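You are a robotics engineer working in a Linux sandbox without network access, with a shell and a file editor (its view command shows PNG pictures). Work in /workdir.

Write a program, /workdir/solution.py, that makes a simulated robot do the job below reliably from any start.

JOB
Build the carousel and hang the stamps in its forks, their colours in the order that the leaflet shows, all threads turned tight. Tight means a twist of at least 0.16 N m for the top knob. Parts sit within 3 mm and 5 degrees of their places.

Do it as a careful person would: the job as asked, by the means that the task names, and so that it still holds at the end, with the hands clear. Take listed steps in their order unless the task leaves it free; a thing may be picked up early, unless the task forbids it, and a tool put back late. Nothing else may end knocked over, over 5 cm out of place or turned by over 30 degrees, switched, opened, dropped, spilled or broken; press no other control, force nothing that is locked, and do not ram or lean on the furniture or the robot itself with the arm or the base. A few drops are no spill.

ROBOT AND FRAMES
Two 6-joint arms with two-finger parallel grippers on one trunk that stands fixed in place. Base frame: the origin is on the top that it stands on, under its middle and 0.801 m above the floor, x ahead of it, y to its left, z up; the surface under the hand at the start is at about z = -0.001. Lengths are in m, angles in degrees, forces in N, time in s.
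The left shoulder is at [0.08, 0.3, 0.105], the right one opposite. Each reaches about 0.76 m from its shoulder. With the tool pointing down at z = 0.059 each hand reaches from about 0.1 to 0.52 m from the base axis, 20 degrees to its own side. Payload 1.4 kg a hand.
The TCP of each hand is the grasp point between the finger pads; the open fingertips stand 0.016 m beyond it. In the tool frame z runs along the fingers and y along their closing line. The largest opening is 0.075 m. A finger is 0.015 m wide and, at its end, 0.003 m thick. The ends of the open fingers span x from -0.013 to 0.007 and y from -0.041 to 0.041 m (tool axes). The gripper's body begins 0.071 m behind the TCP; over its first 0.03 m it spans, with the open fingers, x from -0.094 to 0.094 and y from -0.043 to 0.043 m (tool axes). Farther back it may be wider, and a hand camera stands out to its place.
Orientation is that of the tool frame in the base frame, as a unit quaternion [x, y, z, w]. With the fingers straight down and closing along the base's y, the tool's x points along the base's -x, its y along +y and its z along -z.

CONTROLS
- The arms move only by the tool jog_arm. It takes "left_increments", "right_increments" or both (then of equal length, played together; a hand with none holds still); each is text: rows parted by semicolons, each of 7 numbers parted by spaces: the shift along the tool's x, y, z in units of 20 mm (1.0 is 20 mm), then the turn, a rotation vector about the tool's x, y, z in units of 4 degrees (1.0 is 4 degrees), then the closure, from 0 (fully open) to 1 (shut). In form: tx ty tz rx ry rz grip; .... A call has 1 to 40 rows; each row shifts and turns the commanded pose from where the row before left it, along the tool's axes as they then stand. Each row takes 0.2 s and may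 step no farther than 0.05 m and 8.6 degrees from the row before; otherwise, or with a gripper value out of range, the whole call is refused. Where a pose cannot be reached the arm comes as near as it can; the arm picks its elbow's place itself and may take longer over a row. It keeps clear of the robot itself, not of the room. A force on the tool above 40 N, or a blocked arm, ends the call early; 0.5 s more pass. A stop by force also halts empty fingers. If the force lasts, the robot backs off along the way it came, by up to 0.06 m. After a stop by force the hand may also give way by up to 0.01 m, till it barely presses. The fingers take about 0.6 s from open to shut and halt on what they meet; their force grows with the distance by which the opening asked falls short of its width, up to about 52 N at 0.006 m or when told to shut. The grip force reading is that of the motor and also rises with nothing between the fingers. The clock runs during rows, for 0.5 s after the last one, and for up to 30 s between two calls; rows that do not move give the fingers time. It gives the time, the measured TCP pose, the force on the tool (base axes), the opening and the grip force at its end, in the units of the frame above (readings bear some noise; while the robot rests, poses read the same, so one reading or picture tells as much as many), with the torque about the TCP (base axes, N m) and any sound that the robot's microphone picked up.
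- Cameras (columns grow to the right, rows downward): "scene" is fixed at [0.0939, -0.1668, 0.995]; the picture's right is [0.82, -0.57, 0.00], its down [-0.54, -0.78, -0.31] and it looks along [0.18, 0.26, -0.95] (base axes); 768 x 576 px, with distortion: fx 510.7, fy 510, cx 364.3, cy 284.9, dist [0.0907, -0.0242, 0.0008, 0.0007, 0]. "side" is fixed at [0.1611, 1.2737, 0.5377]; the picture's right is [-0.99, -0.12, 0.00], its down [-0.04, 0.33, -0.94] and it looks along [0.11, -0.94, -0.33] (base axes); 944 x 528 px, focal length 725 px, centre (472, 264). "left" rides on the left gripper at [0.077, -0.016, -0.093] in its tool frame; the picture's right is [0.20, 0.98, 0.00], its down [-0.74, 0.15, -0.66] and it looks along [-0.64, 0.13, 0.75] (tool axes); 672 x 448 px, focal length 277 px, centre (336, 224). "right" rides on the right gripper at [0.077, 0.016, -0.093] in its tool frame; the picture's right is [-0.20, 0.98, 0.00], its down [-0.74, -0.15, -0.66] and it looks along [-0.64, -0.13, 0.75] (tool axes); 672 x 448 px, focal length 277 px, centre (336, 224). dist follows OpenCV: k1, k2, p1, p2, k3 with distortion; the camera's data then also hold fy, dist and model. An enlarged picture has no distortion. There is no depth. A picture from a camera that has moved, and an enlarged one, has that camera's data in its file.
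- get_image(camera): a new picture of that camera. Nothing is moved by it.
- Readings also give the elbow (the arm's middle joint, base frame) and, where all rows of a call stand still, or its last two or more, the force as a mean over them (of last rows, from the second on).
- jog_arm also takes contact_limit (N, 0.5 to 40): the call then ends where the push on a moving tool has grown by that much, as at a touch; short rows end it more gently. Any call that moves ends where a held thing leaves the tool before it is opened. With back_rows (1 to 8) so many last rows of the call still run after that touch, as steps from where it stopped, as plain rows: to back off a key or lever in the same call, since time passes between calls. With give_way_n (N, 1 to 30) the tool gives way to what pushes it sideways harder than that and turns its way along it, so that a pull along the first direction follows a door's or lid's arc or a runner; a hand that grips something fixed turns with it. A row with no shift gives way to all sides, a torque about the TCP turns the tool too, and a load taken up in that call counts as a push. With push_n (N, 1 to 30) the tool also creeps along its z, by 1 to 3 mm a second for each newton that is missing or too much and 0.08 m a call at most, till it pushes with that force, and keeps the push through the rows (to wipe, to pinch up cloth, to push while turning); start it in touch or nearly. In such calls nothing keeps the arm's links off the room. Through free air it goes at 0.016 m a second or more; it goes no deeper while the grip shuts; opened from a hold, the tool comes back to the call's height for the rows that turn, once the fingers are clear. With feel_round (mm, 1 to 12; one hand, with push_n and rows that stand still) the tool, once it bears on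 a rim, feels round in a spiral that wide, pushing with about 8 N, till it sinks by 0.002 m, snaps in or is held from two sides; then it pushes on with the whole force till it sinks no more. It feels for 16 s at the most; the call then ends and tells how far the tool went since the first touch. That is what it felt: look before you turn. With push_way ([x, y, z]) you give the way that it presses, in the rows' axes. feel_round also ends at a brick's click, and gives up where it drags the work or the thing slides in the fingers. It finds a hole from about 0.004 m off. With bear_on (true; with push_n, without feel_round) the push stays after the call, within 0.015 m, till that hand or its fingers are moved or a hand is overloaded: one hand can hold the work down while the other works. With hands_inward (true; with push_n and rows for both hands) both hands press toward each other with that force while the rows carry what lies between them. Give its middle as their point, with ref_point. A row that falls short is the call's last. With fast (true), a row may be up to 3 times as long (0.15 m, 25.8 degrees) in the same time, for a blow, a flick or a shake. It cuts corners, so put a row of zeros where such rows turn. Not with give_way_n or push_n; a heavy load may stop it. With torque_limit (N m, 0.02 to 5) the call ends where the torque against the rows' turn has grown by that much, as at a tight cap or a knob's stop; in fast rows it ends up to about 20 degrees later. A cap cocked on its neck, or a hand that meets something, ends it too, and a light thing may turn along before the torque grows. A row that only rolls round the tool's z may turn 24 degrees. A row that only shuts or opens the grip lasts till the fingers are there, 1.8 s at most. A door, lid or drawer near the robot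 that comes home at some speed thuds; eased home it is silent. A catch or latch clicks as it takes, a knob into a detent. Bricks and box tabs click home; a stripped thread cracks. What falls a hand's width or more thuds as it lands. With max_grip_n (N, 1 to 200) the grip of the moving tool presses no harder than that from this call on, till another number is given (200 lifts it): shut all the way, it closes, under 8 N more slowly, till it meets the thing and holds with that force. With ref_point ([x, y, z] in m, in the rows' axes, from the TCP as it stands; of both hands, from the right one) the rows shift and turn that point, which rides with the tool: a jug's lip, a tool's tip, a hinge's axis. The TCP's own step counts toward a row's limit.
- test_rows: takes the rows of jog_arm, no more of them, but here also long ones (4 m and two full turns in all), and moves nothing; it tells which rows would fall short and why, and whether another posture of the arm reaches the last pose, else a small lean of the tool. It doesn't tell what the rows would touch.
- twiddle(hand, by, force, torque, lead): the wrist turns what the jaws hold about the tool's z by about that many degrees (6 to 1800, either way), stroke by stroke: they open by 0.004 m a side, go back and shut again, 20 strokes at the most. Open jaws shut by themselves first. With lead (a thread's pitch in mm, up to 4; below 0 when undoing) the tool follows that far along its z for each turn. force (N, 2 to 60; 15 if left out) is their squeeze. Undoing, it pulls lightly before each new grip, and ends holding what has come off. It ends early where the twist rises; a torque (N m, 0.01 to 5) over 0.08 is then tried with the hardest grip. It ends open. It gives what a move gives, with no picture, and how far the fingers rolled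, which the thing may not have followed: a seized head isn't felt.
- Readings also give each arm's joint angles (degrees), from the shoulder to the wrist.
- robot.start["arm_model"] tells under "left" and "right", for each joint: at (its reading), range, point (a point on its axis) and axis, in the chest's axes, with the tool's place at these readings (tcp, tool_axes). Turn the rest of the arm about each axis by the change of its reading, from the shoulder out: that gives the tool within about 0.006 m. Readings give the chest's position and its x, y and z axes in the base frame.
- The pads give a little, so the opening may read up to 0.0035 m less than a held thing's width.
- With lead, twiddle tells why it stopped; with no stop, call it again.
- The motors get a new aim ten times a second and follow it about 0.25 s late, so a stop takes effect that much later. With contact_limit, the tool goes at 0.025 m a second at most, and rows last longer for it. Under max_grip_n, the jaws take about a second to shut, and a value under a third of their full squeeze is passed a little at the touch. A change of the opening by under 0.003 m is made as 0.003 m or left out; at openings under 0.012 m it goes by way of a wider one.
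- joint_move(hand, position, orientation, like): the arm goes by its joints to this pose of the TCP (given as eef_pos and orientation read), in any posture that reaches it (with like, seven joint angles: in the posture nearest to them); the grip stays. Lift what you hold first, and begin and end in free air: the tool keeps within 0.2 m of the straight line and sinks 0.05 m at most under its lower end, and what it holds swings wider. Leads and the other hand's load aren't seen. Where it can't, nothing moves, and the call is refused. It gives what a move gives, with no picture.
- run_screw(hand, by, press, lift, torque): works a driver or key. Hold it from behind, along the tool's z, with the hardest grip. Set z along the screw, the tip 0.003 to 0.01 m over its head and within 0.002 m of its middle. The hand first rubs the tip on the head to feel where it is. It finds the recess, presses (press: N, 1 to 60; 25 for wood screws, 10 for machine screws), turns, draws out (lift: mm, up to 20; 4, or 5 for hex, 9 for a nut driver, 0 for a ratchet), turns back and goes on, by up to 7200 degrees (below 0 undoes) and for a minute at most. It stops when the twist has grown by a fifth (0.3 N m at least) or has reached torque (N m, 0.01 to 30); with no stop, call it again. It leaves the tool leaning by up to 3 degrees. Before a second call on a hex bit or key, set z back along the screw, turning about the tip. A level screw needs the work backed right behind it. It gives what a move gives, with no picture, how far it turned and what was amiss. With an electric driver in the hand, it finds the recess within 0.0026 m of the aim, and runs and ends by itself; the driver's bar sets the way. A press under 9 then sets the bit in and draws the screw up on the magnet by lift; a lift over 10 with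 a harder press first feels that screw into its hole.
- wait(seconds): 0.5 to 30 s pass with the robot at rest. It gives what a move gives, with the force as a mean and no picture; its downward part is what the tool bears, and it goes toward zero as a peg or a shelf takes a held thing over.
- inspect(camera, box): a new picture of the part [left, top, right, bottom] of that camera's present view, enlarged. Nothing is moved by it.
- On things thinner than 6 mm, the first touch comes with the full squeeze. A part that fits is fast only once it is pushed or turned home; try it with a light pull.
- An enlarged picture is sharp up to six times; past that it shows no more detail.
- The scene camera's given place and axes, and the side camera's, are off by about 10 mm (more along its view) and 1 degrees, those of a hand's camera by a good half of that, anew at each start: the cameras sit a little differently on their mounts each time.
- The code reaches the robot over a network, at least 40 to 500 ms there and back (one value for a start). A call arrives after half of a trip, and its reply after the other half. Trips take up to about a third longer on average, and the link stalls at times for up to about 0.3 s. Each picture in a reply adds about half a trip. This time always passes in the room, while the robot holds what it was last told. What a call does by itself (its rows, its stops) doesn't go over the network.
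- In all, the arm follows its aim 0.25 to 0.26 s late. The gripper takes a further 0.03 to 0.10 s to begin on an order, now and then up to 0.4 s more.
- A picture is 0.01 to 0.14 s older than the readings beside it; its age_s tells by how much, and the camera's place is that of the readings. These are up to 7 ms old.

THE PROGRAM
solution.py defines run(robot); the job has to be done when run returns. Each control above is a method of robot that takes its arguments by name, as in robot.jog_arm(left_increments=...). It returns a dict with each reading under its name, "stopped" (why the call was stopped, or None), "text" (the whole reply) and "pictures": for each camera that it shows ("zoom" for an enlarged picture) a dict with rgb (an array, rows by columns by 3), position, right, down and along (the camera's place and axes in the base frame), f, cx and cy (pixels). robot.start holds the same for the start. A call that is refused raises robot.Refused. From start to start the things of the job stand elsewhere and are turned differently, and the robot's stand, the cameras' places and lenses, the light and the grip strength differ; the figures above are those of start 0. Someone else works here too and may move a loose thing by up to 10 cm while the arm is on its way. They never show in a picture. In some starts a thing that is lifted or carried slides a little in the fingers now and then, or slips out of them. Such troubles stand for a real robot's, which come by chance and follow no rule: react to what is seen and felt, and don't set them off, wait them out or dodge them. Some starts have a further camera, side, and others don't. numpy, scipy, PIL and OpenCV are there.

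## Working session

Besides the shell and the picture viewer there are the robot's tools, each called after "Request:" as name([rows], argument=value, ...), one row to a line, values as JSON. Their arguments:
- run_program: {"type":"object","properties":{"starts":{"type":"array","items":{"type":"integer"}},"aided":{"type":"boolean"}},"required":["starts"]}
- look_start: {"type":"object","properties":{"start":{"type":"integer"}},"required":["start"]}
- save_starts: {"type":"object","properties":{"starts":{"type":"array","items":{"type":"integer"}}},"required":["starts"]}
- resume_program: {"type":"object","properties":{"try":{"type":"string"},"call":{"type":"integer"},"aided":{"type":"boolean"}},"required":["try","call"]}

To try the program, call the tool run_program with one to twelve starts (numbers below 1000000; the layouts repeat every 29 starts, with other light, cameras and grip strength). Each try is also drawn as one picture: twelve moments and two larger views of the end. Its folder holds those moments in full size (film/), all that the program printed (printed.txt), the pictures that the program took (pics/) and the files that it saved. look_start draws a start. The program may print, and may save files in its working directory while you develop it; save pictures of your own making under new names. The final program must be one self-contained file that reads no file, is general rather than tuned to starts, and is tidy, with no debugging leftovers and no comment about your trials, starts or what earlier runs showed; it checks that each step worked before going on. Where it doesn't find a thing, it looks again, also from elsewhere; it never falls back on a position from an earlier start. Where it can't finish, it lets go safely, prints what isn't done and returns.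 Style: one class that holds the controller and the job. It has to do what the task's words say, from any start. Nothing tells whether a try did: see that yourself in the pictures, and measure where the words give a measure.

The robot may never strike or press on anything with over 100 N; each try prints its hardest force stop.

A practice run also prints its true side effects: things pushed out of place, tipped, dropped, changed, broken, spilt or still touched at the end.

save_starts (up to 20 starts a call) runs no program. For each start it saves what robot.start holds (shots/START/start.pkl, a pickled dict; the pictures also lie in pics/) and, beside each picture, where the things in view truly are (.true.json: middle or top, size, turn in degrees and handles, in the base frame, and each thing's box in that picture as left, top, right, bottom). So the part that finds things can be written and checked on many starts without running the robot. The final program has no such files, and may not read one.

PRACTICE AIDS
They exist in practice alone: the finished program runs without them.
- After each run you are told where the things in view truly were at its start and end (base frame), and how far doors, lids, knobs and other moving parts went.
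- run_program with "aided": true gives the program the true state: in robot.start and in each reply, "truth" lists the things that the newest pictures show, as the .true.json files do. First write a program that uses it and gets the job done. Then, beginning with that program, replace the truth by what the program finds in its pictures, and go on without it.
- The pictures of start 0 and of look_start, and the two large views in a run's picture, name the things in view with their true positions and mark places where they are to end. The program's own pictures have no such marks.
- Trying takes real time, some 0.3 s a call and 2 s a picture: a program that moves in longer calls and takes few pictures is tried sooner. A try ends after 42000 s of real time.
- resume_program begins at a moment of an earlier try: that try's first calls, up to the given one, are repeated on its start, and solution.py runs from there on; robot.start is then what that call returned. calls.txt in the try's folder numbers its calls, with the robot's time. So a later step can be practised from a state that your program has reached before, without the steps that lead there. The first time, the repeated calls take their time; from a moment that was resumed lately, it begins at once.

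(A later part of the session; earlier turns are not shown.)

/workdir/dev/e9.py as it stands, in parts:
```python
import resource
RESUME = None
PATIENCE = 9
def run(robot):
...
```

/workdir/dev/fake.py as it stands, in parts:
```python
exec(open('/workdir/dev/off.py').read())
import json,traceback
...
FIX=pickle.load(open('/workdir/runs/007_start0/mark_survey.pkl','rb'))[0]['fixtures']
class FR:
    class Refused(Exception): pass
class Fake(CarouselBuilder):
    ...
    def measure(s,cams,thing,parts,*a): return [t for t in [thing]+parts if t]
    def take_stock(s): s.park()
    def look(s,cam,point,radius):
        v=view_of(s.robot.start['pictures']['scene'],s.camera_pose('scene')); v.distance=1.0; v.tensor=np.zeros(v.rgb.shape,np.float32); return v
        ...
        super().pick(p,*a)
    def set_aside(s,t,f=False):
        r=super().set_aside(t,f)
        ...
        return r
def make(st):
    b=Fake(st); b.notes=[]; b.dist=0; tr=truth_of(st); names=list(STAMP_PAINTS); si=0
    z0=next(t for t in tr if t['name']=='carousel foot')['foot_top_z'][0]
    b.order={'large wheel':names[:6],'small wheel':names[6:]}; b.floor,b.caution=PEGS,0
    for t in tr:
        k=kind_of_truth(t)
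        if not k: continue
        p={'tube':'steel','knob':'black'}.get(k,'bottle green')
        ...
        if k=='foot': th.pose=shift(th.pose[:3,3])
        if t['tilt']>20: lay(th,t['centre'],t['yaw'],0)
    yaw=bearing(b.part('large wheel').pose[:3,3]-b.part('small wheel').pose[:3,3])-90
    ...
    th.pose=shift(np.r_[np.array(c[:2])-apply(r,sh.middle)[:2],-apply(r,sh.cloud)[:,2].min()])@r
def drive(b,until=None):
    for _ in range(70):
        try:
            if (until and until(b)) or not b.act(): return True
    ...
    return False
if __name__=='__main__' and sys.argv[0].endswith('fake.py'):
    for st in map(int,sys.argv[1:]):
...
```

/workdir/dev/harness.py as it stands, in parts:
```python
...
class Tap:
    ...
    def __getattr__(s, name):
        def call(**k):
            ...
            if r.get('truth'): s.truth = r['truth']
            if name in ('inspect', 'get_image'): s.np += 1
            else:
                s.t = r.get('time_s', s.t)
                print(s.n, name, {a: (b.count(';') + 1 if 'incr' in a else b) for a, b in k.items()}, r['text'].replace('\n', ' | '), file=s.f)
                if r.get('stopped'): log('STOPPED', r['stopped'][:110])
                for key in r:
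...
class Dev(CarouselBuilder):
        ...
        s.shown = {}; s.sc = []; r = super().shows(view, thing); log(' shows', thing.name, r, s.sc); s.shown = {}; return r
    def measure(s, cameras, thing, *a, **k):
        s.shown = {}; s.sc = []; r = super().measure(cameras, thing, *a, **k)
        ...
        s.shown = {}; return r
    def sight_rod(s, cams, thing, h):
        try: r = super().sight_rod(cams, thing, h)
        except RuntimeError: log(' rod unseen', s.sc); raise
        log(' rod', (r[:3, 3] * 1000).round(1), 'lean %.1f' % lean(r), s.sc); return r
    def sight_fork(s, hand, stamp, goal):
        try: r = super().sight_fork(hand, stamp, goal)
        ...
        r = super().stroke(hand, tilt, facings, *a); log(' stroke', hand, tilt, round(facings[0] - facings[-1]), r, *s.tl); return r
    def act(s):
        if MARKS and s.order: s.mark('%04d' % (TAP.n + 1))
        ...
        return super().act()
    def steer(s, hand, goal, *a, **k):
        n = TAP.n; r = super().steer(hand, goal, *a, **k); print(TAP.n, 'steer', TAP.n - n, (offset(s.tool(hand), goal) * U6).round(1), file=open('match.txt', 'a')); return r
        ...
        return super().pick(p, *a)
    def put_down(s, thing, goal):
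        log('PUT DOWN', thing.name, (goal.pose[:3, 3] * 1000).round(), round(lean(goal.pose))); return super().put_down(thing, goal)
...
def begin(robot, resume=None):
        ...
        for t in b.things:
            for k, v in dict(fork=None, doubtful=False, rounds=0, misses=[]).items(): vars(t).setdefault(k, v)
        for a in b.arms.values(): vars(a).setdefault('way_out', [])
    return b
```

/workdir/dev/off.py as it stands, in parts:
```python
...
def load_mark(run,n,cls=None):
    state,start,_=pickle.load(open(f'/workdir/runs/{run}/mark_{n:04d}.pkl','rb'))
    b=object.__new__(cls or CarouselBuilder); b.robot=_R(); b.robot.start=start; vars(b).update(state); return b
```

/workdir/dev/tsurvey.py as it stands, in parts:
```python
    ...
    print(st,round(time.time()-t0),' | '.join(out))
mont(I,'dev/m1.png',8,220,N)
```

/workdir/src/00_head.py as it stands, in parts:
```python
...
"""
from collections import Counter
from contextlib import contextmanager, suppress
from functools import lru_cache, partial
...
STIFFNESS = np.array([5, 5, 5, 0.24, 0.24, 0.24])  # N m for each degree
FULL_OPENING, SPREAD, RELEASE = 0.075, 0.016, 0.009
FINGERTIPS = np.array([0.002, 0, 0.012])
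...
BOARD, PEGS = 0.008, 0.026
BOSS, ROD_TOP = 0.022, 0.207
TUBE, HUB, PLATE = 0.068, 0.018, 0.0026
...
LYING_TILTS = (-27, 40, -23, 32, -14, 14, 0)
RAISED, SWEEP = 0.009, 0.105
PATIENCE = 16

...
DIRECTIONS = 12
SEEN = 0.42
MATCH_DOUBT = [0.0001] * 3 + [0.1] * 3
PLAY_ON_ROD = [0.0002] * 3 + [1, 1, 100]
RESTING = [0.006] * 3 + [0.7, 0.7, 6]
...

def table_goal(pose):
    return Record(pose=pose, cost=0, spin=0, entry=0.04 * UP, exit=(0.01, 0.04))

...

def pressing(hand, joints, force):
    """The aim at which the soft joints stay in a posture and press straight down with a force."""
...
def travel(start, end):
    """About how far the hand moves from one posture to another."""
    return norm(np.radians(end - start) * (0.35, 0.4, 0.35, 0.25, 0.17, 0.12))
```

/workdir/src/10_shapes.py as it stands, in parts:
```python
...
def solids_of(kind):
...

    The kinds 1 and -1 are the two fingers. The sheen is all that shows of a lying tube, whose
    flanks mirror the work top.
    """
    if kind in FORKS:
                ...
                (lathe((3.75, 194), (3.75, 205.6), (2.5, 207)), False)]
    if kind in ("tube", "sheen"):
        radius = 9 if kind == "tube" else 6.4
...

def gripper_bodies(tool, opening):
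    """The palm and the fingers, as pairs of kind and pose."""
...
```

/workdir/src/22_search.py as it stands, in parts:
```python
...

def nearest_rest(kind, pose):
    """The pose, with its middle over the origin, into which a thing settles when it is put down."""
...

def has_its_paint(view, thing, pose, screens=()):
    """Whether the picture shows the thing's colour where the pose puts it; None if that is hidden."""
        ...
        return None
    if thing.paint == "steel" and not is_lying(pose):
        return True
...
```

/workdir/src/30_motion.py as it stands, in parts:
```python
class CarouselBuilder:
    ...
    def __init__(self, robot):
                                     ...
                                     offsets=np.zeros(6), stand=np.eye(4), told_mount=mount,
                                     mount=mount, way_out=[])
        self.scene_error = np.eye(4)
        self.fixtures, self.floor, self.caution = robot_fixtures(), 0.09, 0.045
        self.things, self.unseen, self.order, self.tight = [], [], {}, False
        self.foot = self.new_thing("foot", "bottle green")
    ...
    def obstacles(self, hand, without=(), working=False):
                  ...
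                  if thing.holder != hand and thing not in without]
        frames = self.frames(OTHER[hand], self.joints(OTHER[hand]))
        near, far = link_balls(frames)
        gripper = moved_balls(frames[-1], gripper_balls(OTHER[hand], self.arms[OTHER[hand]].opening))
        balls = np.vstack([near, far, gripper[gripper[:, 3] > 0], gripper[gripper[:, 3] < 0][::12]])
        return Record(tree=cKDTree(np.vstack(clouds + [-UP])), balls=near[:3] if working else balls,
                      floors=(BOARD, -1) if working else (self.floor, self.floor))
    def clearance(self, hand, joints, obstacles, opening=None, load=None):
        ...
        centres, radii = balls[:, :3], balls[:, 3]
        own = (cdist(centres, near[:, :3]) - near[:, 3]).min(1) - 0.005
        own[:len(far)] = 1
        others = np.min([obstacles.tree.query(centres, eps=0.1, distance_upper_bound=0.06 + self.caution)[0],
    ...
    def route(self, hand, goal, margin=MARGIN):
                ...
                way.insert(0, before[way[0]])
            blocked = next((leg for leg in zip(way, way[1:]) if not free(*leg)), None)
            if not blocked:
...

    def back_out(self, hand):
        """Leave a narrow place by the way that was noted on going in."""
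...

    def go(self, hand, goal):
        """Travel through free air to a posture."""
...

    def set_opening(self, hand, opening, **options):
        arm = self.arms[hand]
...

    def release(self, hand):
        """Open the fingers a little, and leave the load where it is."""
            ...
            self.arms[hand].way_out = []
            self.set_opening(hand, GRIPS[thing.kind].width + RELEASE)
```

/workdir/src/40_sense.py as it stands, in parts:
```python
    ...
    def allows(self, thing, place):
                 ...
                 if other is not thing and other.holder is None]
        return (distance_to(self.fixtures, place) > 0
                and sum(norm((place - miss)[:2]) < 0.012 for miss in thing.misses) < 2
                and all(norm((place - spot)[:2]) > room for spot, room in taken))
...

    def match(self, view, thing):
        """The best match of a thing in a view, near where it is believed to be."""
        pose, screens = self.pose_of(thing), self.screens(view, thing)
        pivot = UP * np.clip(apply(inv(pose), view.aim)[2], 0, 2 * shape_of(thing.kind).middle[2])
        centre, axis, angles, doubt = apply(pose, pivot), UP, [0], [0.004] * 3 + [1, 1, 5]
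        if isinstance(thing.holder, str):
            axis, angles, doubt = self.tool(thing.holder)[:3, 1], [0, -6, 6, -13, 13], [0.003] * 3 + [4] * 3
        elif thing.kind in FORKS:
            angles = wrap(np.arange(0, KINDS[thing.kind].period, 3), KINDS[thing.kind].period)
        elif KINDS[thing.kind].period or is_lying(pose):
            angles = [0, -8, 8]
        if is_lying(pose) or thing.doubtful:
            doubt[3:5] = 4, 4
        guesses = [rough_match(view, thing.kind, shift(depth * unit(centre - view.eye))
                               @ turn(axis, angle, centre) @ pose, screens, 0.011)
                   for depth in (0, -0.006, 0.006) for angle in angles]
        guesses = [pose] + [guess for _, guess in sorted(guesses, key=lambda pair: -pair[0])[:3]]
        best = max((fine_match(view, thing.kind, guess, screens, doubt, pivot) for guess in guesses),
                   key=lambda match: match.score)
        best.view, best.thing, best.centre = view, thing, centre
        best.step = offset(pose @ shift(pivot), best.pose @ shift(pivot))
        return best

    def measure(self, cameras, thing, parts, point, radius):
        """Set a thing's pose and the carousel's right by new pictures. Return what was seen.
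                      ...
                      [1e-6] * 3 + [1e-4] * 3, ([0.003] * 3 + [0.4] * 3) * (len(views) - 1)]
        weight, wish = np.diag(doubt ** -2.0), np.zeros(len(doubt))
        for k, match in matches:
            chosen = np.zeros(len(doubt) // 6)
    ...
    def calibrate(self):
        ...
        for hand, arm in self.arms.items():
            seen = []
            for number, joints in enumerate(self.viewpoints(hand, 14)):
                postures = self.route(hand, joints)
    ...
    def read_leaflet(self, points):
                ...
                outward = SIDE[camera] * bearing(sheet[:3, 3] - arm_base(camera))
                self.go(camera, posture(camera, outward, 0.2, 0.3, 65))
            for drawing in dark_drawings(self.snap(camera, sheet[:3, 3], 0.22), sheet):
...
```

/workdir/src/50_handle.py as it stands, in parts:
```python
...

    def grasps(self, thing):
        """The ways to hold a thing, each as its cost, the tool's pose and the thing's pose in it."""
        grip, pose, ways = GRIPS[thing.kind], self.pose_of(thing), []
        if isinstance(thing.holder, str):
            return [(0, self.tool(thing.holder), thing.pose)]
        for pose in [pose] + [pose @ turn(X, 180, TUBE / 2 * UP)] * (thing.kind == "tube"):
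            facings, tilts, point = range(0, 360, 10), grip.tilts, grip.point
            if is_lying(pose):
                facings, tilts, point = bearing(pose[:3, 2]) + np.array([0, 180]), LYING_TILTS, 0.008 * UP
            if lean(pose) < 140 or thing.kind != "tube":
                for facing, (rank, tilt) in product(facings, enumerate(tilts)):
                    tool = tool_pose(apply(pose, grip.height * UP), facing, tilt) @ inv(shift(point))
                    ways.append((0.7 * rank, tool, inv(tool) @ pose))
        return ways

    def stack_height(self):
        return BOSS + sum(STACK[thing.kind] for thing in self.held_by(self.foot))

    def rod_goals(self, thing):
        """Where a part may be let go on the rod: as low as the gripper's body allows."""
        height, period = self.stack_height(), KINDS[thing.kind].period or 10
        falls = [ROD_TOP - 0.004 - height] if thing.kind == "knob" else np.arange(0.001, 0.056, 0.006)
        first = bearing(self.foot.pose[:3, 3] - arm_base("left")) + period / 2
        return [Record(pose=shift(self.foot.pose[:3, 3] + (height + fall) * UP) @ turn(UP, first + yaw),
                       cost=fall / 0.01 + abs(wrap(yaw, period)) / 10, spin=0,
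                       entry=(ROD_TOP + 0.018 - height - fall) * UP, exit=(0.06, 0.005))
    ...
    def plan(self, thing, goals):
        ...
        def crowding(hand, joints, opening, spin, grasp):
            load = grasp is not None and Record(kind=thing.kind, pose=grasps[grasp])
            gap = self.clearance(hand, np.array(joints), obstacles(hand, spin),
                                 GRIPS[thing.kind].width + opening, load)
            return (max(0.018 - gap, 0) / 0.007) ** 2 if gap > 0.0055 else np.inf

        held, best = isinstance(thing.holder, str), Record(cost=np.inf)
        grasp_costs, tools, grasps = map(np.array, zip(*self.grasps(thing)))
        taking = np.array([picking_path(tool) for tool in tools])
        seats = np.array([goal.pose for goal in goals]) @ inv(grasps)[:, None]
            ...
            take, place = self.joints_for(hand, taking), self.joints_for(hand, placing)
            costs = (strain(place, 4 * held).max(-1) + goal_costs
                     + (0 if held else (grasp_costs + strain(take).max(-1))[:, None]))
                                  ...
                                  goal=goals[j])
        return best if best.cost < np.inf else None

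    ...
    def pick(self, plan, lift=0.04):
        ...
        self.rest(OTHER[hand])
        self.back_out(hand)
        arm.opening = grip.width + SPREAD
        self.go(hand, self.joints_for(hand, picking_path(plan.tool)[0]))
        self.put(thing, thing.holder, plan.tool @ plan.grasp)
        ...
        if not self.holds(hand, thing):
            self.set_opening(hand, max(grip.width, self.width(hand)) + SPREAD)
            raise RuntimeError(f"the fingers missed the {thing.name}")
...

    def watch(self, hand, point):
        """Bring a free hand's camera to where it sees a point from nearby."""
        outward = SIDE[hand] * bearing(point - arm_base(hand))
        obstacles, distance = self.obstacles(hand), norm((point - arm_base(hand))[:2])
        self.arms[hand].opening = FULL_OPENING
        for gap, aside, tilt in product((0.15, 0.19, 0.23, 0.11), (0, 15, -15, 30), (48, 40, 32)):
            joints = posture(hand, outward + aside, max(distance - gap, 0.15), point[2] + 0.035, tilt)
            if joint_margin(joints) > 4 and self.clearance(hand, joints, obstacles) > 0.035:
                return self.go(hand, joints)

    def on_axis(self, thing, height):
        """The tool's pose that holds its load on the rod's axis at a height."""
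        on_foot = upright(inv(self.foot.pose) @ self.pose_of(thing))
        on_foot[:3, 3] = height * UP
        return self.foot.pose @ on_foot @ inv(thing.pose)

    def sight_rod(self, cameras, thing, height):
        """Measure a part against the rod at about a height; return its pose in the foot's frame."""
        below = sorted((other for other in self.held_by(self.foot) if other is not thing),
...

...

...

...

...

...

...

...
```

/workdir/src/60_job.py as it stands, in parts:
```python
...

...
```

```bash
cd /workdir && cp -r src dev/src_018 && cat > /tmp/e.py <<'E'
exec(open('/workdir/dev/ed.py').read())
# ---- head
sub(H,'from collections import Counter\n','import re\nfrom collections import Counter\n')
sub(H,'FULL_OPENING, SPREAD, RELEASE = 0.075, 0.016, 0.009','FULL_OPENING, IDLE_OPENING, SPREAD, RELEASE = 0.075, 0.046, 0.016, 0.009')
sub(H,'RAISED, SWEEP = 0.009, 0.105\n','LYING_TURNS = (0, 12, -12, 24, -24, 36, -36, 48, -48)\nWIGGLES = ((-0.5, 0), (-1.5, 0), (-0.5, 1), (-0.5, -1), (0.7, 0), (-1.5, 1.5), (-1.5, -1.5), (-2.5, 0))\nRAISED, SEATED = 0.009, -0.001\n')
sub(H,"return norm(np.radians(end - start) * (0.35, 0.4, 0.35, 0.25, 0.17, 0.12))","""return norm(np.radians(end - start) * (0.35, 0.4, 0.35, 0.25, 0.17, 0.12), axis=-1)


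def steps_through(hand, postures):
    \"\"\"The tool's steps, each in its own axes, from posture to posture.\"\"\"
    poses = [arm_frames(hand, joints)[0][-1] for joints in postures]
    return np.array([offset(np.eye(4), inv(a) @ b) for a, b in zip(poses, poses[1:])])


def increments(hand, steps, opening):
    \"\"\"The steps as the argument that jog_arm and test_rows take.\"\"\"
    rows = [(*step[:3] / 0.02, *step[3:] / 4, 1 - opening / FULL_OPENING) for step in steps]
    return {hand + "_increments": "; ".join(" ".join(f"{value:.5f}" for value in row) for row in rows)}""")
sub(H,'def pressing(hand','''def parked(hand, outward=PARKING[0]):
    return posture(hand, outward, 0.33, 0.22, 28)


def pressing(hand''')
# ---- shapes
sub(S,'''    The kinds 1 and -1 are the two fingers. The sheen is all that shows of a lying tube, whose
    flanks mirror the work top.
''','''    The kinds 1 and -1 are the two fingers. The sheen is all that shows of a lying tube, whose
    flanks mirror the work top. The sweep is the room that the finished carousel takes.
''')
sub(S,'''    if kind in ("tube", "sheen"):''','''    if kind == "sweep":
        return [(lathe((90, 40), (90, 112), (55, 200), (15, 228)), False)]
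    if kind in ("tube", "sheen"):''')
sub(S,'def gripper_bodies(','''def span(kind, grasp):
    """How far apart the fingers have to be to pass a thing that lies so in the tool's frame."""
    x, y, z = apply(grasp, shape_of(kind).cloud).T
    return 2 * np.abs(y[(z < 0.014) & (x < 0.009) & (x > z - 0.02)]).max()


def gripper_bodies(''')
# ---- vision
s=open(V).read()+'''

def shaken(view, kind, match, screens, doubt, pivot):
    """The best of a match and of those fitted anew from small shifts in its unsure directions."""
    rng = np.random.default_rng(0)
    for _ in range(12):
        step = rng.multivariate_normal(np.zeros(6), inv(match.weight / 40 + np.diag(1 / np.square(doubt))))
        guess = nudge(match.pose @ shift(pivot), step) @ shift(-pivot)
        match = max(match, fine_match(view, kind, guess, screens, doubt, pivot), key=lambda one: one.score)
    return match


def best_match(view, kind, poses, screens, doubt, pivot):
    """The best match that is reached from the first of the poses or from near one of them."""
    guesses = sorted((rough_match(view, kind, pose, screens, 0.011) for pose in poses), key=lambda pair: -pair[0])
    match = max((fine_match(view, kind, guess, screens, doubt, pivot)
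                 for guess in poses[:1] + [guess for _, guess in guesses[:3]]), key=lambda one: one.score)
    return shaken(view, kind, match, screens, doubt, pivot) if kind in FORKS else match
'''
open(V,'w').write(s)
sub(F,'if thing.paint == "steel" and not is_lying(pose):','if thing.kind in FORKS or (thing.paint == "steel" and not is_lying(pose)):')
# ---- motion
sub(M,'mount=mount, way_out=[])','mount=mount, way_out=[], errand=parked(hand), setbacks=[])')
sub(M,'self.things, self.unseen, self.order, self.tight = [], [], {}, False','self.things, self.unseen, self.unchecked, self.order, self.tight = [], [], [], {}, False')
sub(M,'''        frames = self.frames(OTHER[hand], self.joints(OTHER[hand]))
''','''        frames = self.frames(OTHER[hand], parked(OTHER[hand]) if working else self.joints(OTHER[hand]))
''')
sub(M,'balls=near[:3] if working else balls,','balls=balls,')
sub(M,'''[:, 3]).min(1) - 0.005
''','''[:, 3]).min(1) + 0.004
''')
between(M,'            blocked = next((leg','    def back_out','''            legs, postures = list(zip(way, way[1:])), [nodes[k] for k in way[1:]]
            passed = next((k for k, leg in enumerate(legs) if not free(*leg)), len(legs))
            if passed == len(legs):
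                passed = self.permitted(hand, postures)
            if passed == len(legs):
                return postures
            lengths[legs[passed]] = lengths[legs[passed][::-1]] = np.inf

    def test(self, hand, postures):
        """What the robot has to say against going through the postures."""
        arm = self.arms[hand]
        steps = steps_through(hand, [arm.aim, *postures])
        return self.robot.test_rows(**increments(hand, steps, arm.opening))["text"]

    def permitted(self, hand, postures):
        """How many of the postures an arm gets to, as the robot keeps clear of itself."""
        count, starts = 40 // len(postures), [self.arms[hand].aim] + postures
        aims = np.vstack([np.linspace(a, b, count + 1)[1:] for a, b in zip(starts, postures)])
        short = re.search(r"fall short: row (\\d+)", self.test(hand, aims))
        return (int(short[1]) - 1) // count if short else len(postures)

    def reaches(self, hand, joints):
        """Whether the robot lets an arm stand in a posture, which it is asked where that is near it."""
        place = self.frames(hand, joints)[-1, :3, 3]
        return place[0] > 0.23 or "no clear posture" not in self.test(hand, [joints])

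    def dislike(self, hand, joints):
        """The cost of postures near those in which something has gone wrong."""
        return sum((3 * np.exp(-(travel(joints, other) / 0.07) ** 2) for other in self.arms[hand].setbacks),
                   np.zeros(joints.shape[:-1]))

    # --------------------------------------------------------------------- motion

    def play(self, hand, postures, stride=0.035):
        """Move through the postures, by about stride a row. Tell whether the move was completed."""
        arm, steps, completed = self.arms[hand], [], True
        for goal in postures:
            count = max(travel(arm.aim, goal) / stride, 1)
            while True:
                leg = steps_through(hand, np.linspace(arm.aim, goal, round(count) + 1))
                if norm(leg[:, :3], axis=1).max() < 0.048 and norm(leg[:, 3:], axis=1).max() < 8.3:
                    break
                count = 1.15 * count + 1
            steps, arm.aim = [*steps, *leg], goal
        while steps and completed:
            self.reply = self.robot.jog_arm(**increments(hand, steps[:40], arm.opening))
            steps, completed = steps[40:], not (self.reply["stopped"] or "out of reach" in self.reply["text"])
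        if not completed:
            arm.aim = self.joints(hand)
        thing = self.load(hand)
        if thing and not self.holds(hand, thing):
            self.release(hand)
            raise RuntimeError(f"the {thing.name} slipped out of the fingers")
        return completed

''')
between(M,'    def go(self','    def steer(','''    def go(self, hand, goal, opening=IDLE_OPENING):
        """Travel through free air to a posture, with the fingers so far open if they are empty."""
        arm = self.arms[hand]
        self.back_out(hand)
        arm.errand = goal
        if not self.load(hand) and opening != arm.opening:
            if opening < arm.opening:
                self.set_opening(hand, opening)
            arm.opening = opening
        elif travel(arm.aim, goal) < 0.01:
            return
        postures = self.route(hand, goal) or self.route(hand, goal, MARGIN / 3)
        if postures is None:
            raise RuntimeError(f"the {hand} arm has no free way")
        if not self.play(hand, postures):
            raise RuntimeError(f"the {hand} arm was stopped on its way")
        self.settle(hand, 0.7)

    def rest(self, hand, outward=PARKING[0]):
        """Swing an arm out of the way, but not beyond the work top if it holds something."""
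        self.go(hand, parked(hand, outward / 2 if self.load(hand) else outward))

    def park(self, outward=PARKING[0]):
        for hand in SIDE:
            self.rest(hand, outward)

    def glide(self, hand, goal, stride=0.008):
        """Move the tool straight to a pose. Tell whether the move was completed."""
        arm = self.arms[hand]
        start = self.frames(hand, arm.aim)[-1]
        step = offset(start, goal)
        count = int(max(norm(step[:3]) / stride, norm(step[3:]) / 5)) + 1
        postures = [self.joints_for(hand, nudge(start, step * (k + 1) / count)) for k in range(count)]
        if min(map(joint_margin, postures)) < -1:
            raise RuntimeError(f"the {hand} arm cannot reach")
        return self.play(hand, postures)

''')
between(M,'    def set_opening','    def release','''    def set_opening(self, hand, opening):
        arm = self.arms[hand]
        arm.opening = opening
        self.play(hand, [arm.aim])

    def holds(self, hand, thing):
        return -0.007 < self.width(hand) - GRIPS[thing.kind].width < 0.009

''')
sub(M,'self.set_opening(hand, GRIPS[thing.kind].width + RELEASE)','self.set_opening(hand, max(GRIPS[thing.kind].width, self.width(hand)) + RELEASE)')
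# ---- sense
between(N,'    def match(self','    def measure(','''    def match(self, view, thing):
        """The best match of a thing in a view, near where it is believed to be."""
        def best_of(spins, swings, depths):
            poses = [shift(depth * unit(centre - view.eye)) @ turn(hinge, swing, centre)
                     @ turn(UP, spin, centre) @ pose for spin, swing, depth in product(spins, swings, depths)]
            return best_match(view, thing.kind, poses, screens, doubt, pivot)

        pose, screens, held = self.pose_of(thing), self.screens(view, thing), isinstance(thing.holder, str)
        pivot = UP * np.clip(apply(inv(pose), view.aim)[2], 0, 2 * shape_of(thing.kind).middle[2])
        centre, hinge = apply(pose, pivot), self.frame_of(thing.holder)[:3, 1]
        doubt = [0.004] * 3 + ([4, 4, 5] if held or is_lying(pose) or thing.doubtful else [1, 1, 5])
        period = min(KINDS[thing.kind].period or 96 * is_lying(pose), 96)
        spins = sorted(range(-period // 2, period // 2 + 1, 3 if thing.kind in FORKS else 8), key=abs)
        if held:
            best = best_of([0], (0, -6, 6, -13, 13), DEPTHS)
            if best.score < 0.58:
                best = max(best, best_of(spins, range(-40, 41, 8), [0]), key=lambda one: one.score)
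        else:
            best = best_of(spins if thing.kind in FORKS else spins[:3], [0], DEPTHS)
        best.thing, best.centre = thing, centre
        best.step = offset(pose @ shift(pivot), best.pose @ shift(pivot))
        return best

''')
sub(H,'SEEN = 0.42\n','SEEN = 0.42\nDEPTHS = (0, -0.006, 0.006)\n')
sub(N,'''        weight, wish = np.diag(doubt ** -2.0), np.zeros(len(doubt))
''','''        weight = np.diag(doubt ** -2.0)
        wish = -weight[2] * self.foot.pose[2, 3] / 2
''')
sub(N,'''            seen = []
            for number, joints in enumerate(self.viewpoints''','''            seen, arm.opening = [], FULL_OPENING
            for number, joints in enumerate(self.viewpoints''')
sub(N,'self.go(camera, posture(camera, outward, 0.2, 0.3, 65))','self.go(camera, posture(camera, outward, 0.2, 0.3, 65), FULL_OPENING)')
# ---- handle
between(P,'    def grasps(','    def stack_height','''    def grasps(self, thing):
        """The ways to hold a thing: cost, opening, the tool's pose and the thing's pose in the tool."""
        grip, pose, ways = GRIPS[thing.kind], self.pose_of(thing), []
        if isinstance(thing.holder, str):
            return [(0, 0, self.tool(thing.holder), thing.pose)]
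        for pose in [pose] + [pose @ turn(X, 180, TUBE / 2 * UP)] * (thing.kind == "tube"):
            facings, tilts, point = [(0, facing) for facing in range(0, 360, 10)], grip.tilts, grip.point
            if is_lying(pose):
                facings = [(abs(angle) / 5, bearing(pose[:3, 2]) + end + angle)
                           for end in (0, 180) for angle in LYING_TURNS]
                tilts, point = LYING_TILTS, 0.008 * UP
            elif thing.kind in FORKS:
                spoke, period = bearing(-pose[:3, 0]), KINDS[thing.kind].period
                facings = [(max(24 - abs(wrap(facing - spoke, period)), 0) / 5, facing) for _, facing in facings]
            elif lean(pose) > 90 and thing.kind == "tube":
                continue
            for (cost, facing), (rank, tilt) in product(facings, enumerate(tilts)):
                tool = tool_pose(apply(pose, grip.height * UP), facing, tilt) @ inv(shift(point))
                excess = max(span(thing.kind, inv(tool) @ pose) - grip.width, 0) * is_lying(pose)
                if excess < 0.025:
                    ways.append((cost + 0.7 * rank + excess / 0.003, grip.width + SPREAD + 0.8 * excess,
                                 tool, inv(tool) @ pose))
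        return ways

''')
sub(P,'''            gap = self.clearance(hand, np.array(joints), obstacles(hand, spin),
                                 GRIPS[thing.kind].width + opening, load)''','''            gap = self.clearance(hand, np.array(joints), obstacles(hand, spin), opening, load)''')
sub(P,'''        held, best = isinstance(thing.holder, str), Record(cost=np.inf)
        grasp_costs, tools, grasps =''','''        held, best = isinstance(thing.holder, str), Record(cost=np.inf)
        reaches, released = lru_cache(maxsize=None)(self.reaches), GRIPS[thing.kind].width + RELEASE
        grasp_costs, openings, tools, grasps =''')
between(P,'            costs = (strain(place','        return best if best','''            costs = (strain(place, 4 * held) + self.dislike(hand, place)).max(-1) + goal_costs
            if not held:
                costs += (grasp_costs + (strain(take) + self.dislike(hand, take)).max(-1))[:, None]
            for i, j in zip(*np.unravel_index(np.argsort(costs, axis=None), costs.shape)):
                cost = costs[i, j]
                if cost >= best.cost:
                    break
                checks = [(joints, openings[i], 0, None) for joints in take[i] if not held]
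                checks += [(joints, released, goals[j].spin, grasp)
                           for joints, grasp in zip(place[i, j], (None, i, None))]
                for joints, *state in checks:
                    if cost < best.cost:
                        cost += crowding(hand, tuple(joints.round(1)), *state)
                if cost < best.cost and (held or all(reaches(hand, tuple(joints)) for joints in take[i, ::-1])):
                    best = Record(cost=cost, hand=hand, thing=thing, tool=tools[i], grasp=grasps[i],
                                  opening=openings[i], goal=goals[j])
''')
sub(P,'''        self.back_out(hand)
        arm.opening = grip.width + SPREAD
        self.go(hand, self.joints_for(hand, picking_path(plan.tool)[0]))''','''        self.go(hand, self.joints_for(hand, picking_path(plan.tool)[0]), plan.opening)''')
sub(P,'self.set_opening(hand, max(grip.width, self.width(hand)) + SPREAD)','self.set_opening(hand, plan.opening)')
between(P,'    def watch(','    def sight_rod','''    def watch(self, hand, point):
        """Bring a free hand's camera to where it sees a point from nearby."""
        outward = SIDE[hand] * bearing(point - arm_base(hand))
        obstacles, distance, choices = self.obstacles(hand), norm((point - arm_base(hand))[:2]), []
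        for gap, aside, tilt in product((0.15, 0.19, 0.23, 0.11), (0, 15, -15, 30, -30, 42), (48, 40, 56)):
            joints = posture(hand, outward + aside, max(distance - gap, 0.15), point[2] + 0.035, tilt)
            room = self.clearance(hand, joints, obstacles, FULL_OPENING)
            if joint_margin(joints) > 4 and room > 0.02:
                cost = abs(gap - 0.16) / 0.03 + abs(aside) / 20 + abs(tilt - 47) / 20 + max(0.04 - room, 0) / 0.004
                choices.append((cost + self.dislike(hand, joints), tuple(joints)))
        for _, joints in sorted(choices)[:6]:
            with suppress(RuntimeError):
                return self.go(hand, np.array(joints), FULL_OPENING)

    def on_axis(self, thing, height):
        """The tool's pose that holds its load on the rod's axis at a height."""
        on_foot = upright(inv(self.foot.pose) @ self.pose_of(thing))
        on_foot[:3, 3] = height * UP
        return self.foot.pose @ on_foot @ inv(thing.pose)

''')
between(P,'    def sight_rod','    # ------------------------------------------------------------------- the knob','''    def sight_rod(self, hand, thing):
        """Measure a held part against the rod's top, and return its pose in the foot's frame."""
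        below = self.held_by(self.foot) if thing.kind == "knob" else []
        parts = [self.foot] + [other for other in below if other.kind == "small wheel"]
        seen = self.measure([hand, OTHER[hand]], thing, parts, apply(self.foot.pose, ROD_TOP * UP), 0.055)
        if thing not in seen or len(seen) < 2:
            raise RuntimeError(f"the {thing.name} is not seen at the rod")
        return inv(self.foot.pose) @ self.pose_of(thing)

    def centre_over_rod(self, hand, thing):
        """Bring a held part's bore right over the rod's top."""
        for number in range(8):
            seen = self.sight_rod(hand, thing)
            if number and norm(seen[:2, 3]) < (0.7 + 0.1 * number) * MM and lean(seen) < 1.2:
                return
            self.steer(hand, self.on_axis(thing, ROD_TOP + 0.005), 0.003)
        raise RuntimeError(f"the {thing.name} does not come to rest over the rod")

    def let_down(self, hand, thing, low, stride):
        """Lower a part along the rod, and wiggle it free where it catches. Tell whether it went."""
        for ahead, aside in WIGGLES:
            left = self.tool(hand)[:3, 1]
            wiggle = shift((aside * left + ahead * np.cross(left, UP)) * MM)
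            high = (self.pose_of(thing) - self.foot.pose)[2, 3]
            for height in np.linspace(high, low, int(abs(high - low) / stride) + 2)[1:]:
                goal = wiggle @ self.on_axis(thing, height)
                if not self.glide(hand, goal, stride / 2) or (self.tool(hand) - goal)[2, 3] > 0.0025 + stride / 6:
                    self.glide(hand, self.on_axis(thing, (self.pose_of(thing) - self.foot.pose)[2, 3] + 0.002))
                    break
            else:
                return True
        return False

    def slide_on(self, thing, goal):
        """Put a held part over the rod and let it down to its place."""
        low = (goal.pose - self.foot.pose)[2, 3]
        with self.placing(thing, goal) as hand:
            self.watch(OTHER[hand], apply(self.foot.pose, ROD_TOP * UP))
            self.centre_over_rod(hand, thing)
            self.arms[hand].way_out = [shift(0.012 * UP) @ self.tool(hand)]
            self.let_down(hand, thing, max(low, ROD_TOP - 0.008), 0.0035)
            seen = self.sight_rod(hand, thing)
            if seen[2, 3] > max(low, ROD_TOP - 0.006) + 0.003 or norm(seen[:2, 3]) > 0.0025:
                raise RuntimeError(f"the {thing.name} did not go over the rod")
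            for height, stride in ((SHOULDER - 0.006, 0.0035), (low, 0.015)):
                if low < ROD_TOP - 0.008 and not self.let_down(hand, thing, max(low, height), stride):
                    if (self.pose_of(thing) - self.foot.pose)[2, 3] > min(low + 0.02, SHOULDER - 0.004):
                        raise RuntimeError(f"the {thing.name} sticks on the rod")
        self.put_on_rod(thing, ROD_TOP - 0.005 if thing.kind == "knob" else self.stack_height())
        self.confirm_on_rod([hand, OTHER[hand]], thing)

    def put_on_rod(self, thing, height):
        self.put(thing, self.foot, upright(self.pose_of(thing)))
        thing.pose[:3, 3] = height * UP

    def confirm_on_rod(self, cameras, thing):
        """Check that one of the cameras sees a part on the rod where it is believed to sit."""
        height, thing.doubtful = thing.pose[2, 3], True
        for camera in cameras:
            view = self.look(camera, apply(self.pose_of(thing), STACK[thing.kind] * UP), 0.055)
            match = self.match(view, thing)
            if match.score > 0.52 and norm(match.step[:3]) < 0.009 and lean(match.pose) < 6:
                self.put(thing, self.foot, match.pose)
                self.put_on_rod(thing, height)
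                thing.doubtful = False
                return
        raise RuntimeError(f"the {thing.name} is not in its place")

''')
sub(H,'BOSS, ROD_TOP = 0.022, 0.207','BOSS, SHOULDER, ROD_TOP = 0.022, 0.194, 0.207')
sub(P,'''        arm.opening = GRIPS["knob"].width + SPREAD
        self.go(hand, self.joints_for(hand, self.at_knob(facings[0], tilt, 0.03)))''','''        self.go(hand, self.joints_for(hand, self.at_knob(facings[0], tilt, 0.03)))''')
sub(P,'self.set_opening(hand, GRIPS["knob"].width + SPREAD)','self.set_opening(hand, IDLE_OPENING)')
sub(P,'goal, -0.0003, 0.003)','goal, SEATED, 0.003)'); sub(P,'goal, -0.0003, 0.0005)','goal, SEATED, 0.0005)')
between(P,'        errors = np.r_[miss[:3] @','        stamp.doubtful = errors','''        sight = apply(stamp.pose, UNDER_HEAD * UP) - (inv(self.pose_of(goal.wheel)) @ self.camera_pose(hand))[:3, 3]
        outward = (miss[:3] - sight * miss[2] / min(sight[2], -0.03)) @ heading(goal.fork)
        errors = np.r_[outward / 0.0025, norm(miss[:3]) / 0.006, norm(miss[3:5]) / 4, abs(miss[5]) / 3.3]
''')
sub(P,'''            for _ in range(2):
                self.sight_fork(hand, stamp, goal)
''','''            for _ in range(2):
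                if abs(self.sight_fork(hand, stamp, goal)[:3] @ heading(goal.fork + 90)) > 0.016:
                    raise RuntimeError(f"the {goal.wheel.name} has turned")
''')
sub(P,'''[goal for goal in self.fork_goals(stamp) if goal.spin == spin])
                 for stamp in stamps]''','''[goal for goal in self.fork_goals(stamp)
                                   if goal.spin == spin and goal.seat[:3, 0] @ stamp.pose[:3, 0] > 0])
                 for stamp in stamps]''')
sub(P,'''            goal.wheel.pose = turn(UP, spin) @ goal.wheel.pose
''','''            place = (inv(self.pose_of(goal.wheel)) @ self.pose_of(stamp))[:3, 3]
            goal.wheel.pose = goal.wheel.pose @ turn(UP, bearing(place) - goal.fork)
''')
between(P,'    def set_aside(','    def put_down','''    def set_aside(self, thing, to_be_fitted=False):
        """Stand a thing at a free place, if asked at one from which it can be fitted.

        What lies and cannot be stood up at once is laid there. Tell whether it could be done.
        """
        def fits_from(place):
            with self.supposing(thing, None, shift(place)):
                return self.plan(thing, self.goals(thing)) if to_be_fitted else self.stays_in_reach(thing)

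        def first_plan():
            rests = [np.eye(4), nearest_rest(thing.kind, self.pose_of(thing)), set_down(thing.kind, self.pose_of(thing))]
            plans = (self.plan(thing, [table_goal(shift(place + BOARD * UP) @ turn(UP, yaw) @ rest)
                                       for yaw in range(0, 360, 10)]) for rest, place in product(rests, places))
            return next(filter(None, plans), None)

        if not thing.holder and not self.can_lift(thing):
            return False
        places = self.free_places(thing)
        places = list(filter(fits_from, places)) or places * bool(thing.holder)
        plan = first_plan()
        if plan and not thing.holder:
            self.pick(plan)
            plan = first_plan() or plan
        if plan:
            self.put_down(thing, plan.goal)
        return bool(plan)

    def can_lift(self, thing):
        return bool(self.plan(thing, [table_goal(self.pose_of(thing), (0, 0.04))]))

    def stays_in_reach(self, thing):
        """Whether a loose thing can still be lifted when the carousel has grown to its full size."""
        sweep = self.new_thing("sweep", None)
        sweep.pose = self.foot.pose
        try:
            return self.can_lift(thing)
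        finally:
            self.things.remove(sweep)

''')
sub(H,'''def table_goal(pose):
    return Record(pose=pose, cost=0, spin=0, entry=0.04 * UP, exit=(0.01, 0.04))''','''def table_goal(pose, way_out=(0.01, 0.04)):
    return Record(pose=pose, cost=0, spin=0, entry=0.04 * UP, exit=way_out)''')
between(F,'def nearest_rest','def has_its_paint','''def set_down(kind, pose):
    """The pose shifted till the thing touches the level z = 0, with its middle over the origin."""
    shape = shape_of(kind)
    return shift(-np.r_[apply(pose, shape.middle)[:2], apply(pose, shape.cloud)[:, 2].min()]) @ pose


def nearest_rest(kind, pose):
    """The pose into which a thing settles when it is set down."""
    ups = [apply(pose @ turn(UP, yaw), turn(axis, angle)[2, :3]) - pose[:3, 3]
           for axis, angle in [(X, 0)] + KINDS[kind].falls for yaw in range(0, 360, KINDS[kind].period or 2)]
    up = max(ups, key=lambda way: way[2])
    return set_down(kind, turn(np.cross(up, UP), np.degrees(np.arccos(min(up[2], 1)))) @ pose)


''')
# ---- job
between(J,'    def review_carousel','    def outlooks','''    def find_turn(self, view, wheel):
        """Turn the belief about a wheel till it, with its stamps, agrees best with a view."""
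        def merit(angle):
            with self.supposing(wheel, self.foot, self.pose_of(wheel) @ turn(UP, angle)):
                guesses = [(thing, *rough_match(view, thing.kind, self.pose_of(thing), (), 0.004))
                           for thing in [wheel] + self.held_by(wheel)]
            return sum(score * (1 + bool(has_its_paint(view, thing, pose))) for thing, score, pose in guesses) \\
                + 0.1 * (abs(angle) < 20)

        wheel.pose = upright(wheel.pose) @ turn(UP, max(range(-180, 180, 3), key=merit))

    def review_carousel(self):
        """Find the carousel and the turn of its wheels anew. Return what seems gone from it."""
        wheels = [thing for thing in self.fitted() if thing.kind in FORKS]
        for _ in range(2):
            middle = apply(self.foot.pose, 0.1 * UP)
            view = self.look("scene", middle, 0.125)
            for wheel in wheels:
                self.find_turn(view, wheel)
            if self.measure(["scene"], None, [self.foot] + wheels, middle, 0.125) or not self.find(self.foot, self.tiles()):
                break
            self.foot.pose = shift(self.foot.pose[:3, 3] * (1, 1, 0))
        return [thing for thing in self.fitted() if (thing.doubtful and not self.shows(view, thing))
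                or ("stamp" in thing.kind and self.shows(view, thing) is False)]

''')
sub(J,'''                self.arms[hand].opening = FULL_OPENING
                self.go(hand, joints)''','''                self.go(hand, joints, FULL_OPENING)''')
sub(J,'        self.unseen = sought\n','        self.unseen, self.unchecked = sought, sorted(self.loose(), key=lambda thing: thing.pose is None or not is_lying(thing.pose))\n')
between(J,'    def tidy_up','    def act(','''    def tidy_up(self):
        """Set aside a thing that lies or would get out of reach. Tell whether there was one."""
        while self.unchecked and not any(map(self.load, SIDE)):
            thing = self.unchecked.pop(0)
            if thing.holder or thing.pose is None or thing.kind in FORKS or thing.moves > 3:
                continue
            if is_lying(thing.pose) or not self.stays_in_reach(thing):
                thing.moves += 1
                if self.set_aside(thing):
                    self.unchecked.insert(0, thing)
                    return True
        return False

''')
sub(M,'doubtful=False, rounds=0, misses=[])','doubtful=False, rounds=0, moves=0, misses=[])')
sub(J,'''                unsure = True

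''','''                unsure = True
                for arm in self.arms.values():
                    arm.setbacks.append(arm.errand)

''')
sub(N,'''        return (distance_to(self.fixtures, place) > 0
''','''        if thing.holder and not thing.doubtful:
            taken.append((self.foot.pose[:3, 3], 0.14))
        return (distance_to(self.fixtures, place) > 0
''')
# ---- dev
D='/workdir/dev/harness.py'
sub(D,'def sight_rod(s, cams, thing, h):\n        try: r = super().sight_rod(cams, thing, h)','def sight_rod(s, *a):\n        try: r = super().sight_rod(*a)')
sub(D,"    def sight_fork(","""    def confirm_on_rod(s, *a):
        s.shown = {}; s.sc = []
        try: super().confirm_on_rod(*a)
        finally:
            for view, items in s.shown.values(): overlay(view, items, a[1].name)
            log(' onrod', s.sc); s.shown = {}
    def let_down(s, hand, thing, low, stride):
        s.lags = []; r = super().let_down(hand, thing, low, stride); log(' down', round(low * 1000), r, s.lags); return r
    def glide(s, hand, goal, *a):
        r = super().glide(hand, goal, *a); vars(s).setdefault('lags', []).append(round(float((s.tool(hand) - goal)[2, 3]) * 1000, 1)); return r
    def find_turn(s, view, wheel):
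        a = bearing(wheel.pose[:3, 0]); super().find_turn(view, wheel); log(' turn', wheel.name, round(wrap(bearing(wheel.pose[:3, 0]) - a)))
    def sight_fork(""")
sub(D,"            if name in ('inspect', 'get_image'): s.np += 1\n","            if name in ('inspect', 'get_image'): s.np += 1\n            elif name == 'test_rows': print(s.n, name, r['text'], file=s.f)\n")
sub(D,"                if r.get('stopped'): log","                if 'out of reach' in r['text']: log('STOPPED short', r['text'].split('as the arm can')[1].split('\\n')[0][:110])\n                if r.get('stopped'): log")
sub(D,"rounds=0, misses=[])","rounds=0, moves=0, misses=[])")
sub(D,"        for a in b.arms.values(): vars(a).setdefault('way_out', [])","        for h, a in b.arms.items(): vars(a).setdefault('way_out', []); vars(a).setdefault('setbacks', []); vars(a).setdefault('errand', parked(h))\n        if 'unchecked' not in state: b.unchecked = b.loose()")
sub('/workdir/dev/fake.py',"    def take_stock(s): s.park()","    def take_stock(s): s.park()\n    def test(s,*a): return ''")
sub('/workdir/dev/fake.py',"def drive(b,until=None):\n","def drive(b,until=None):\n    b.unchecked=b.loose()\n")
sub('/workdir/dev/off.py',"vars(b).update(state); return b","""vars(b).update(state)
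    for t in b.things: vars(t).setdefault('moves',0)
    for h,a in b.arms.items(): vars(a).setdefault('setbacks',[]); vars(a).setdefault('errand',parked(h))
    b.notes=[]; b.dist=0; return b""")
E
python3 /tmp/e.py && dev/build.sh dev/e9.py && time dev/F
```

```text
2283 solution.py
Traceback (most recent call last):
  File "/workdir/dev/fake.py", line 76, in <module>
    t0=time.time(); b=make(st); ok=drive(b); print(st,len(b.things),ok,f'{time.time()-t0:.0f}s',' '.join(b.notes),flush=True)
                                   ~~~~~^^^
  File "/workdir/dev/fake.py", line 70, in drive
    if (until and until(b)) or not b.act(): return True
                                   ~~~~~^^
  File "src", line 2118, in act
  File "src", line 2080, in fit_one
  File "src", line 1742, in slide_on
  File "src", line 1753, in confirm_on_rod
  File "src", line 1384, in match
AttributeError: 'types.SimpleNamespace' object has no attribute 'aim'
Traceback (most recent call last):
  File "/workdir/dev/fake.py", line 76, in <module>
    t0=time.time(); b=make(st); ok=drive(b); print(st,len(b.things),ok,f'{time.time()-t0:.0f}s',' '.join(b.notes),flush=True)
                                   ~~~~~^^^
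  File "/workdir/dev/fake.py", line 70, in drive
    if (until and until(b)) or not b.act(): return True
                                   ~~~~~^^
  File "src", line 2118, in act
  File "src", line 2080, in fit_one
  File "src", line 1742, in slide_on
  File "src", line 1753, in confirm_on_rod
  File "src", line 1384, in match
AttributeError: 'types.SimpleNamespace' object has no attribute 'aim'
real	0m6.982s
user	0m9.737s
sys	0m0.497s
```

```bash
cd /workdir && cat > /tmp/e.py <<'E'
exec(open('/workdir/dev/ed.py').read())
K='/workdir/dev/fake.py'
sub(K,"    def test(s,*a): return ''","""    def confirm_on_rod(s,c,t): t.doubtful=False
    def test(s,h,P):
        if len(P)>1: return ''
        T=arm_frames('right',np.array(P[0]))[0][-1]; G,B=CAPS[:5],CAPS[5:]
        Q=np.linspace(G[:,:3],G[:,3:6],6,axis=1)@T[:3,:3].T+T[:3,3]*1000
        return 'no clear posture' if min((sdcap(Q,b).min(-1)-G[:,6]).min() for b in B)<3 else ''""")
sub(K,"class FR:","""CAPS=np.array([[2,13,-2,-85,34,-67,19],[-1,-21,-6,-86,-33,-60,16],[-45,-39,-90,-17,30,-82,32],[71,7,-118,96,22,-98,8],[-44,0,-100,-44,0,-190,35],[57,-362,24,58,-227,15,49],[67,-303,16,60,-300,102,61],[15,17,6,-57,-3,222,26],[7,-16,7,-6,3,68,39]],float)
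def sdcap(p,c):
    a,b,r=c[:3],c[3:6],c[6]; t=np.clip(((p-a)@(b-a))/((b-a)@(b-a)),0,1); return norm(p-a-t[...,None]*(b-a),axis=-1)-r
class FR:""")
sub(K,"def make(st):\n","""def make(st):
    R=[r for r in sorted(glob.glob('/workdir/runs/*_start*')) if int(r.split('start')[1])%29==st and int(r.split('/')[-1][:3])>=18 and glob.glob(r+'/mark_0[01]*.pkl')]
    if R:
        b=load_mark(R[-1].split('/')[-1],int(open(R[-1]+'/marks.txt').read().split()[0]),Fake); b.notes.append('real')
        for h in SIDE: b.arms[h].aim=parked(h)
        return b
""")
sub(K,"if t['tilt']>20: lay(th,t['centre'],t['yaw'],0)","if t['tilt']>20: lay(th,t['centre'],t['yaw'],0)")
E
python3 /tmp/e.py; time dev/F
```

```text
0 16 True 20s tub:l4 lar:l4 bla:l2 red:l2 blu:l5 ora:l6 ~-90red:l9 yel:l3 ~-90yel:l9 gre:l3 tub:l1 sma:r1 kno:l1 screw:l40/105 whi:l2 pur:l2 ~90whi:l9 pin:l2 ~90pin:l9 tea:l3
1 16 True 20s tub:l4 lar:l4 bla:l2 blu:l2 red:l5 ~30blu:l7 gre:l4 ~90gre:l9 yel:l2 ~60yel:l8 ora:l2 tub:l1 sma:r2 kno:l1 screw:l40/105 pur:l2 ~-30pur:l11 tea:l7 ~-60tea:l8 pin:l3 ~-90pin:l10 whi:l4
3 16 True 16s tub:l4 lar:l4 yel:l2 gre:l2 ora:l5 blu:l6 ~-90gre:l10 bla:l2 ~-90bla:l9 red:l3 tub:l1 sma:l3 kno:l2 screw:l40/105 pin:l2 whi:l3 ~-90whi:l13 pur:l3 ~-90pur:l13 ~-60pin:r10 tea:l3
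4 16 True 21s real tub:l5 lar:r4 ora:l2 ~30ora:l8 red:l2 bla:l3 ~-60red:l8 yel:l3 blu:r5 ~-60ora:l8 gre:l3 tub:r3 sma:r0 kno:l1 screw:r46/105 pin:l2 tea:l3 ~-90pin:l10 whi:l2 pur:r4
5 16 True 29s real kno:l11[-124>178/36] ASIDE[140. 100.]0 tub:l5 lar:l5 gre:l2 yel:l3 ora:l6 ~90yel:l10 red:l4 ~60yel:r8 bla:l4 blu:l12 tub:l1 sma:l1 kno:l2 screw:l46/98 whi:l4 pin:l5 ~-60whi:l9 ~-60whi:l14 pur:l3 ~-60pur:l10 tea:r17
6 16 True 21s real tea:r19[91>158/57] ASIDE[140.  80.]0 tub:l3 lar:l4 red:l2 bla:l2 ora:l5 blu:l6 ~90bla:l10 gre:l3 ~90bla:r9 yel:l4 tub:l0 sma:r1 kno:r2 screw:l46/105 tea:l3 pur:l7 ~90tea:r11 whi:l6 ~90pur:r11 pin:l4
7 16 False 22s real tub:l4 lar:l4 red:l2 bla:l4 blu:l6 ora:l7 ~90bla:l10 gre:l4 ~90gre:l10 yel:l3 tub:r1 sma:l2 kno:r1 ASIDE[280. -20.]0 kno:l1 screw:l40/90 pin:l3 whi:l4 ~-60whi:l10 ~-60whi:l15 pur:l3 ERR(the teal stamp cannot be brought to its place)
8 16 False 20s tub:r19[42>80/68] ASIDE[160.  40.]0 tub:r4 lar:r4 blu:l3 gre:l3 red:r5 yel:l7 ~90gre:l9 ora:l5 ERR(the black stamp cannot be brought to its place)
9 16 True 22s tub:l4 lar:l4 gre:l2 blu:l2 yel:l5 bla:l6 ~-90blu:l9 red:l3 ~-60bla:l8 ora:l3 tub:l1 sma:l1 kno:r1 ASIDE[280.   0.]0 kno:l1 screw:l46/105 pur:l3 whi:l3 ~60whi:l9 pin:l6 ~90whi:l22 ~90pin:l22 tea:l3
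10 16 True 15s tub:r4 lar:l4 bla:l2 red:l2 blu:l5 ora:l5 ~-90red:l9 yel:l3 gre:l12 tub:l0 sma:r2 kno:l1 screw:l40/105 pur:l3 tea:l3 ~90tea:r12 whi:l5 ~90pur:r12 pin:l4
11 16 False 18s real tub:l4 lar:r4 ora:l2 red:l5 yel:l6 bla:l7 ~-90ora:l10 gre:l4 ~-90gre:l9 blu:l3 tub:l1 sma:r1 ERR(the knob cannot be brought to its place)
12 16 True 19s tub:r4 lar:l4 bla:l2 red:l3 ora:l5 ~60bla:l8 blu:l3 ~60blu:l8 gre:l2 ~30gre:l7 yel:l2 tub:l1 sma:r1 kno:l1 screw:l40/105 pin:l2 whi:l3 ~-90whi:l10 pur:l3 ~90whi:l10 ~60pin:l8 tea:l9
13 16 True 18s tub:l5 lar:l4 red:l2 ora:l2 bla:l6 yel:l7 ~-90ora:l10 gre:l3 ~-90gre:l10 blu:l3 tub:l1 sma:l1 kno:l1 screw:l40/90 pur:l3 tea:l6 ~60pur:l9 whi:l7 ~60whi:l14 ~60whi:l10 pin:l7
14 16 True 19s tub:l4 lar:l4 ora:l2 yel:l3 red:l7 ~-60yel:l8 gre:l2 blu:l7 ~-90gre:l9 bla:l5 tub:l1 sma:r1 kno:l1 screw:l40/105 pin:l3 whi:l3 ~-60whi:l8 ~-60whi:l12 pur:l2 ~-90pur:l16 tea:l6
real	2m29.965s
user	4m31.381s
sys	0m4.506s
```

```bash
cd /workdir && cat > /tmp/t.py <<'E'
exec(open('/workdir/dev/fake.py').read().replace("__name__=='__main__'","False"))
b=make(7); t=next(t for t in b.things if t.paint=='teal'); whypick(b,t,4); print(lean(t.pose),t.pose[2,:3])
for f in b.fixtures[4:7]: print(f.round(3))
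b=make(11); t=b.part('knob'); whypick(b,t,2); print(b.stays_in_reach(t))
drive(b); whypick(b,t,2); print(b.can_lift(t),b.free_places(t))
v=lv('018_start7',106); 
for n in range(98,110):
    v=lv('018_start7',n)
    if norm(v.aim[:2]-(0.406,0.295))<0.03: break
mont([cv2.imread(glob.glob('/workdir/shots/7/pics/*scene.png')[0]),v.rgb[...,::-1],cv2.imread(glob.glob('/workdir/shots/8/pics/*scene.png')[0]),cv2.imread(glob.glob('/workdir/shots/7/pics/*left.png')[0])[::-1,::-1]],'dev/m1.png',2,700)
E
python3 /tmp/t.py | sed 's/  */ /g; s/array//g; s/np.float64//g'
```

```text
teal stamp [435. 296. 7.] axis 1 foot [280. 178.]Traceback (most recent call last):
  File "/tmp/t.py", line 2, in <module>
    b=make(7); t=next(t for t in b.things if t.paint=='teal'); whypick(b,t,4); print(lean(t.pose),t.pose[2,:3])
                                                               ~~~~~~~^^^^^^^
  File "<string>", line 104, in whypick
ValueError: too many values to unpack (expected 3)
```

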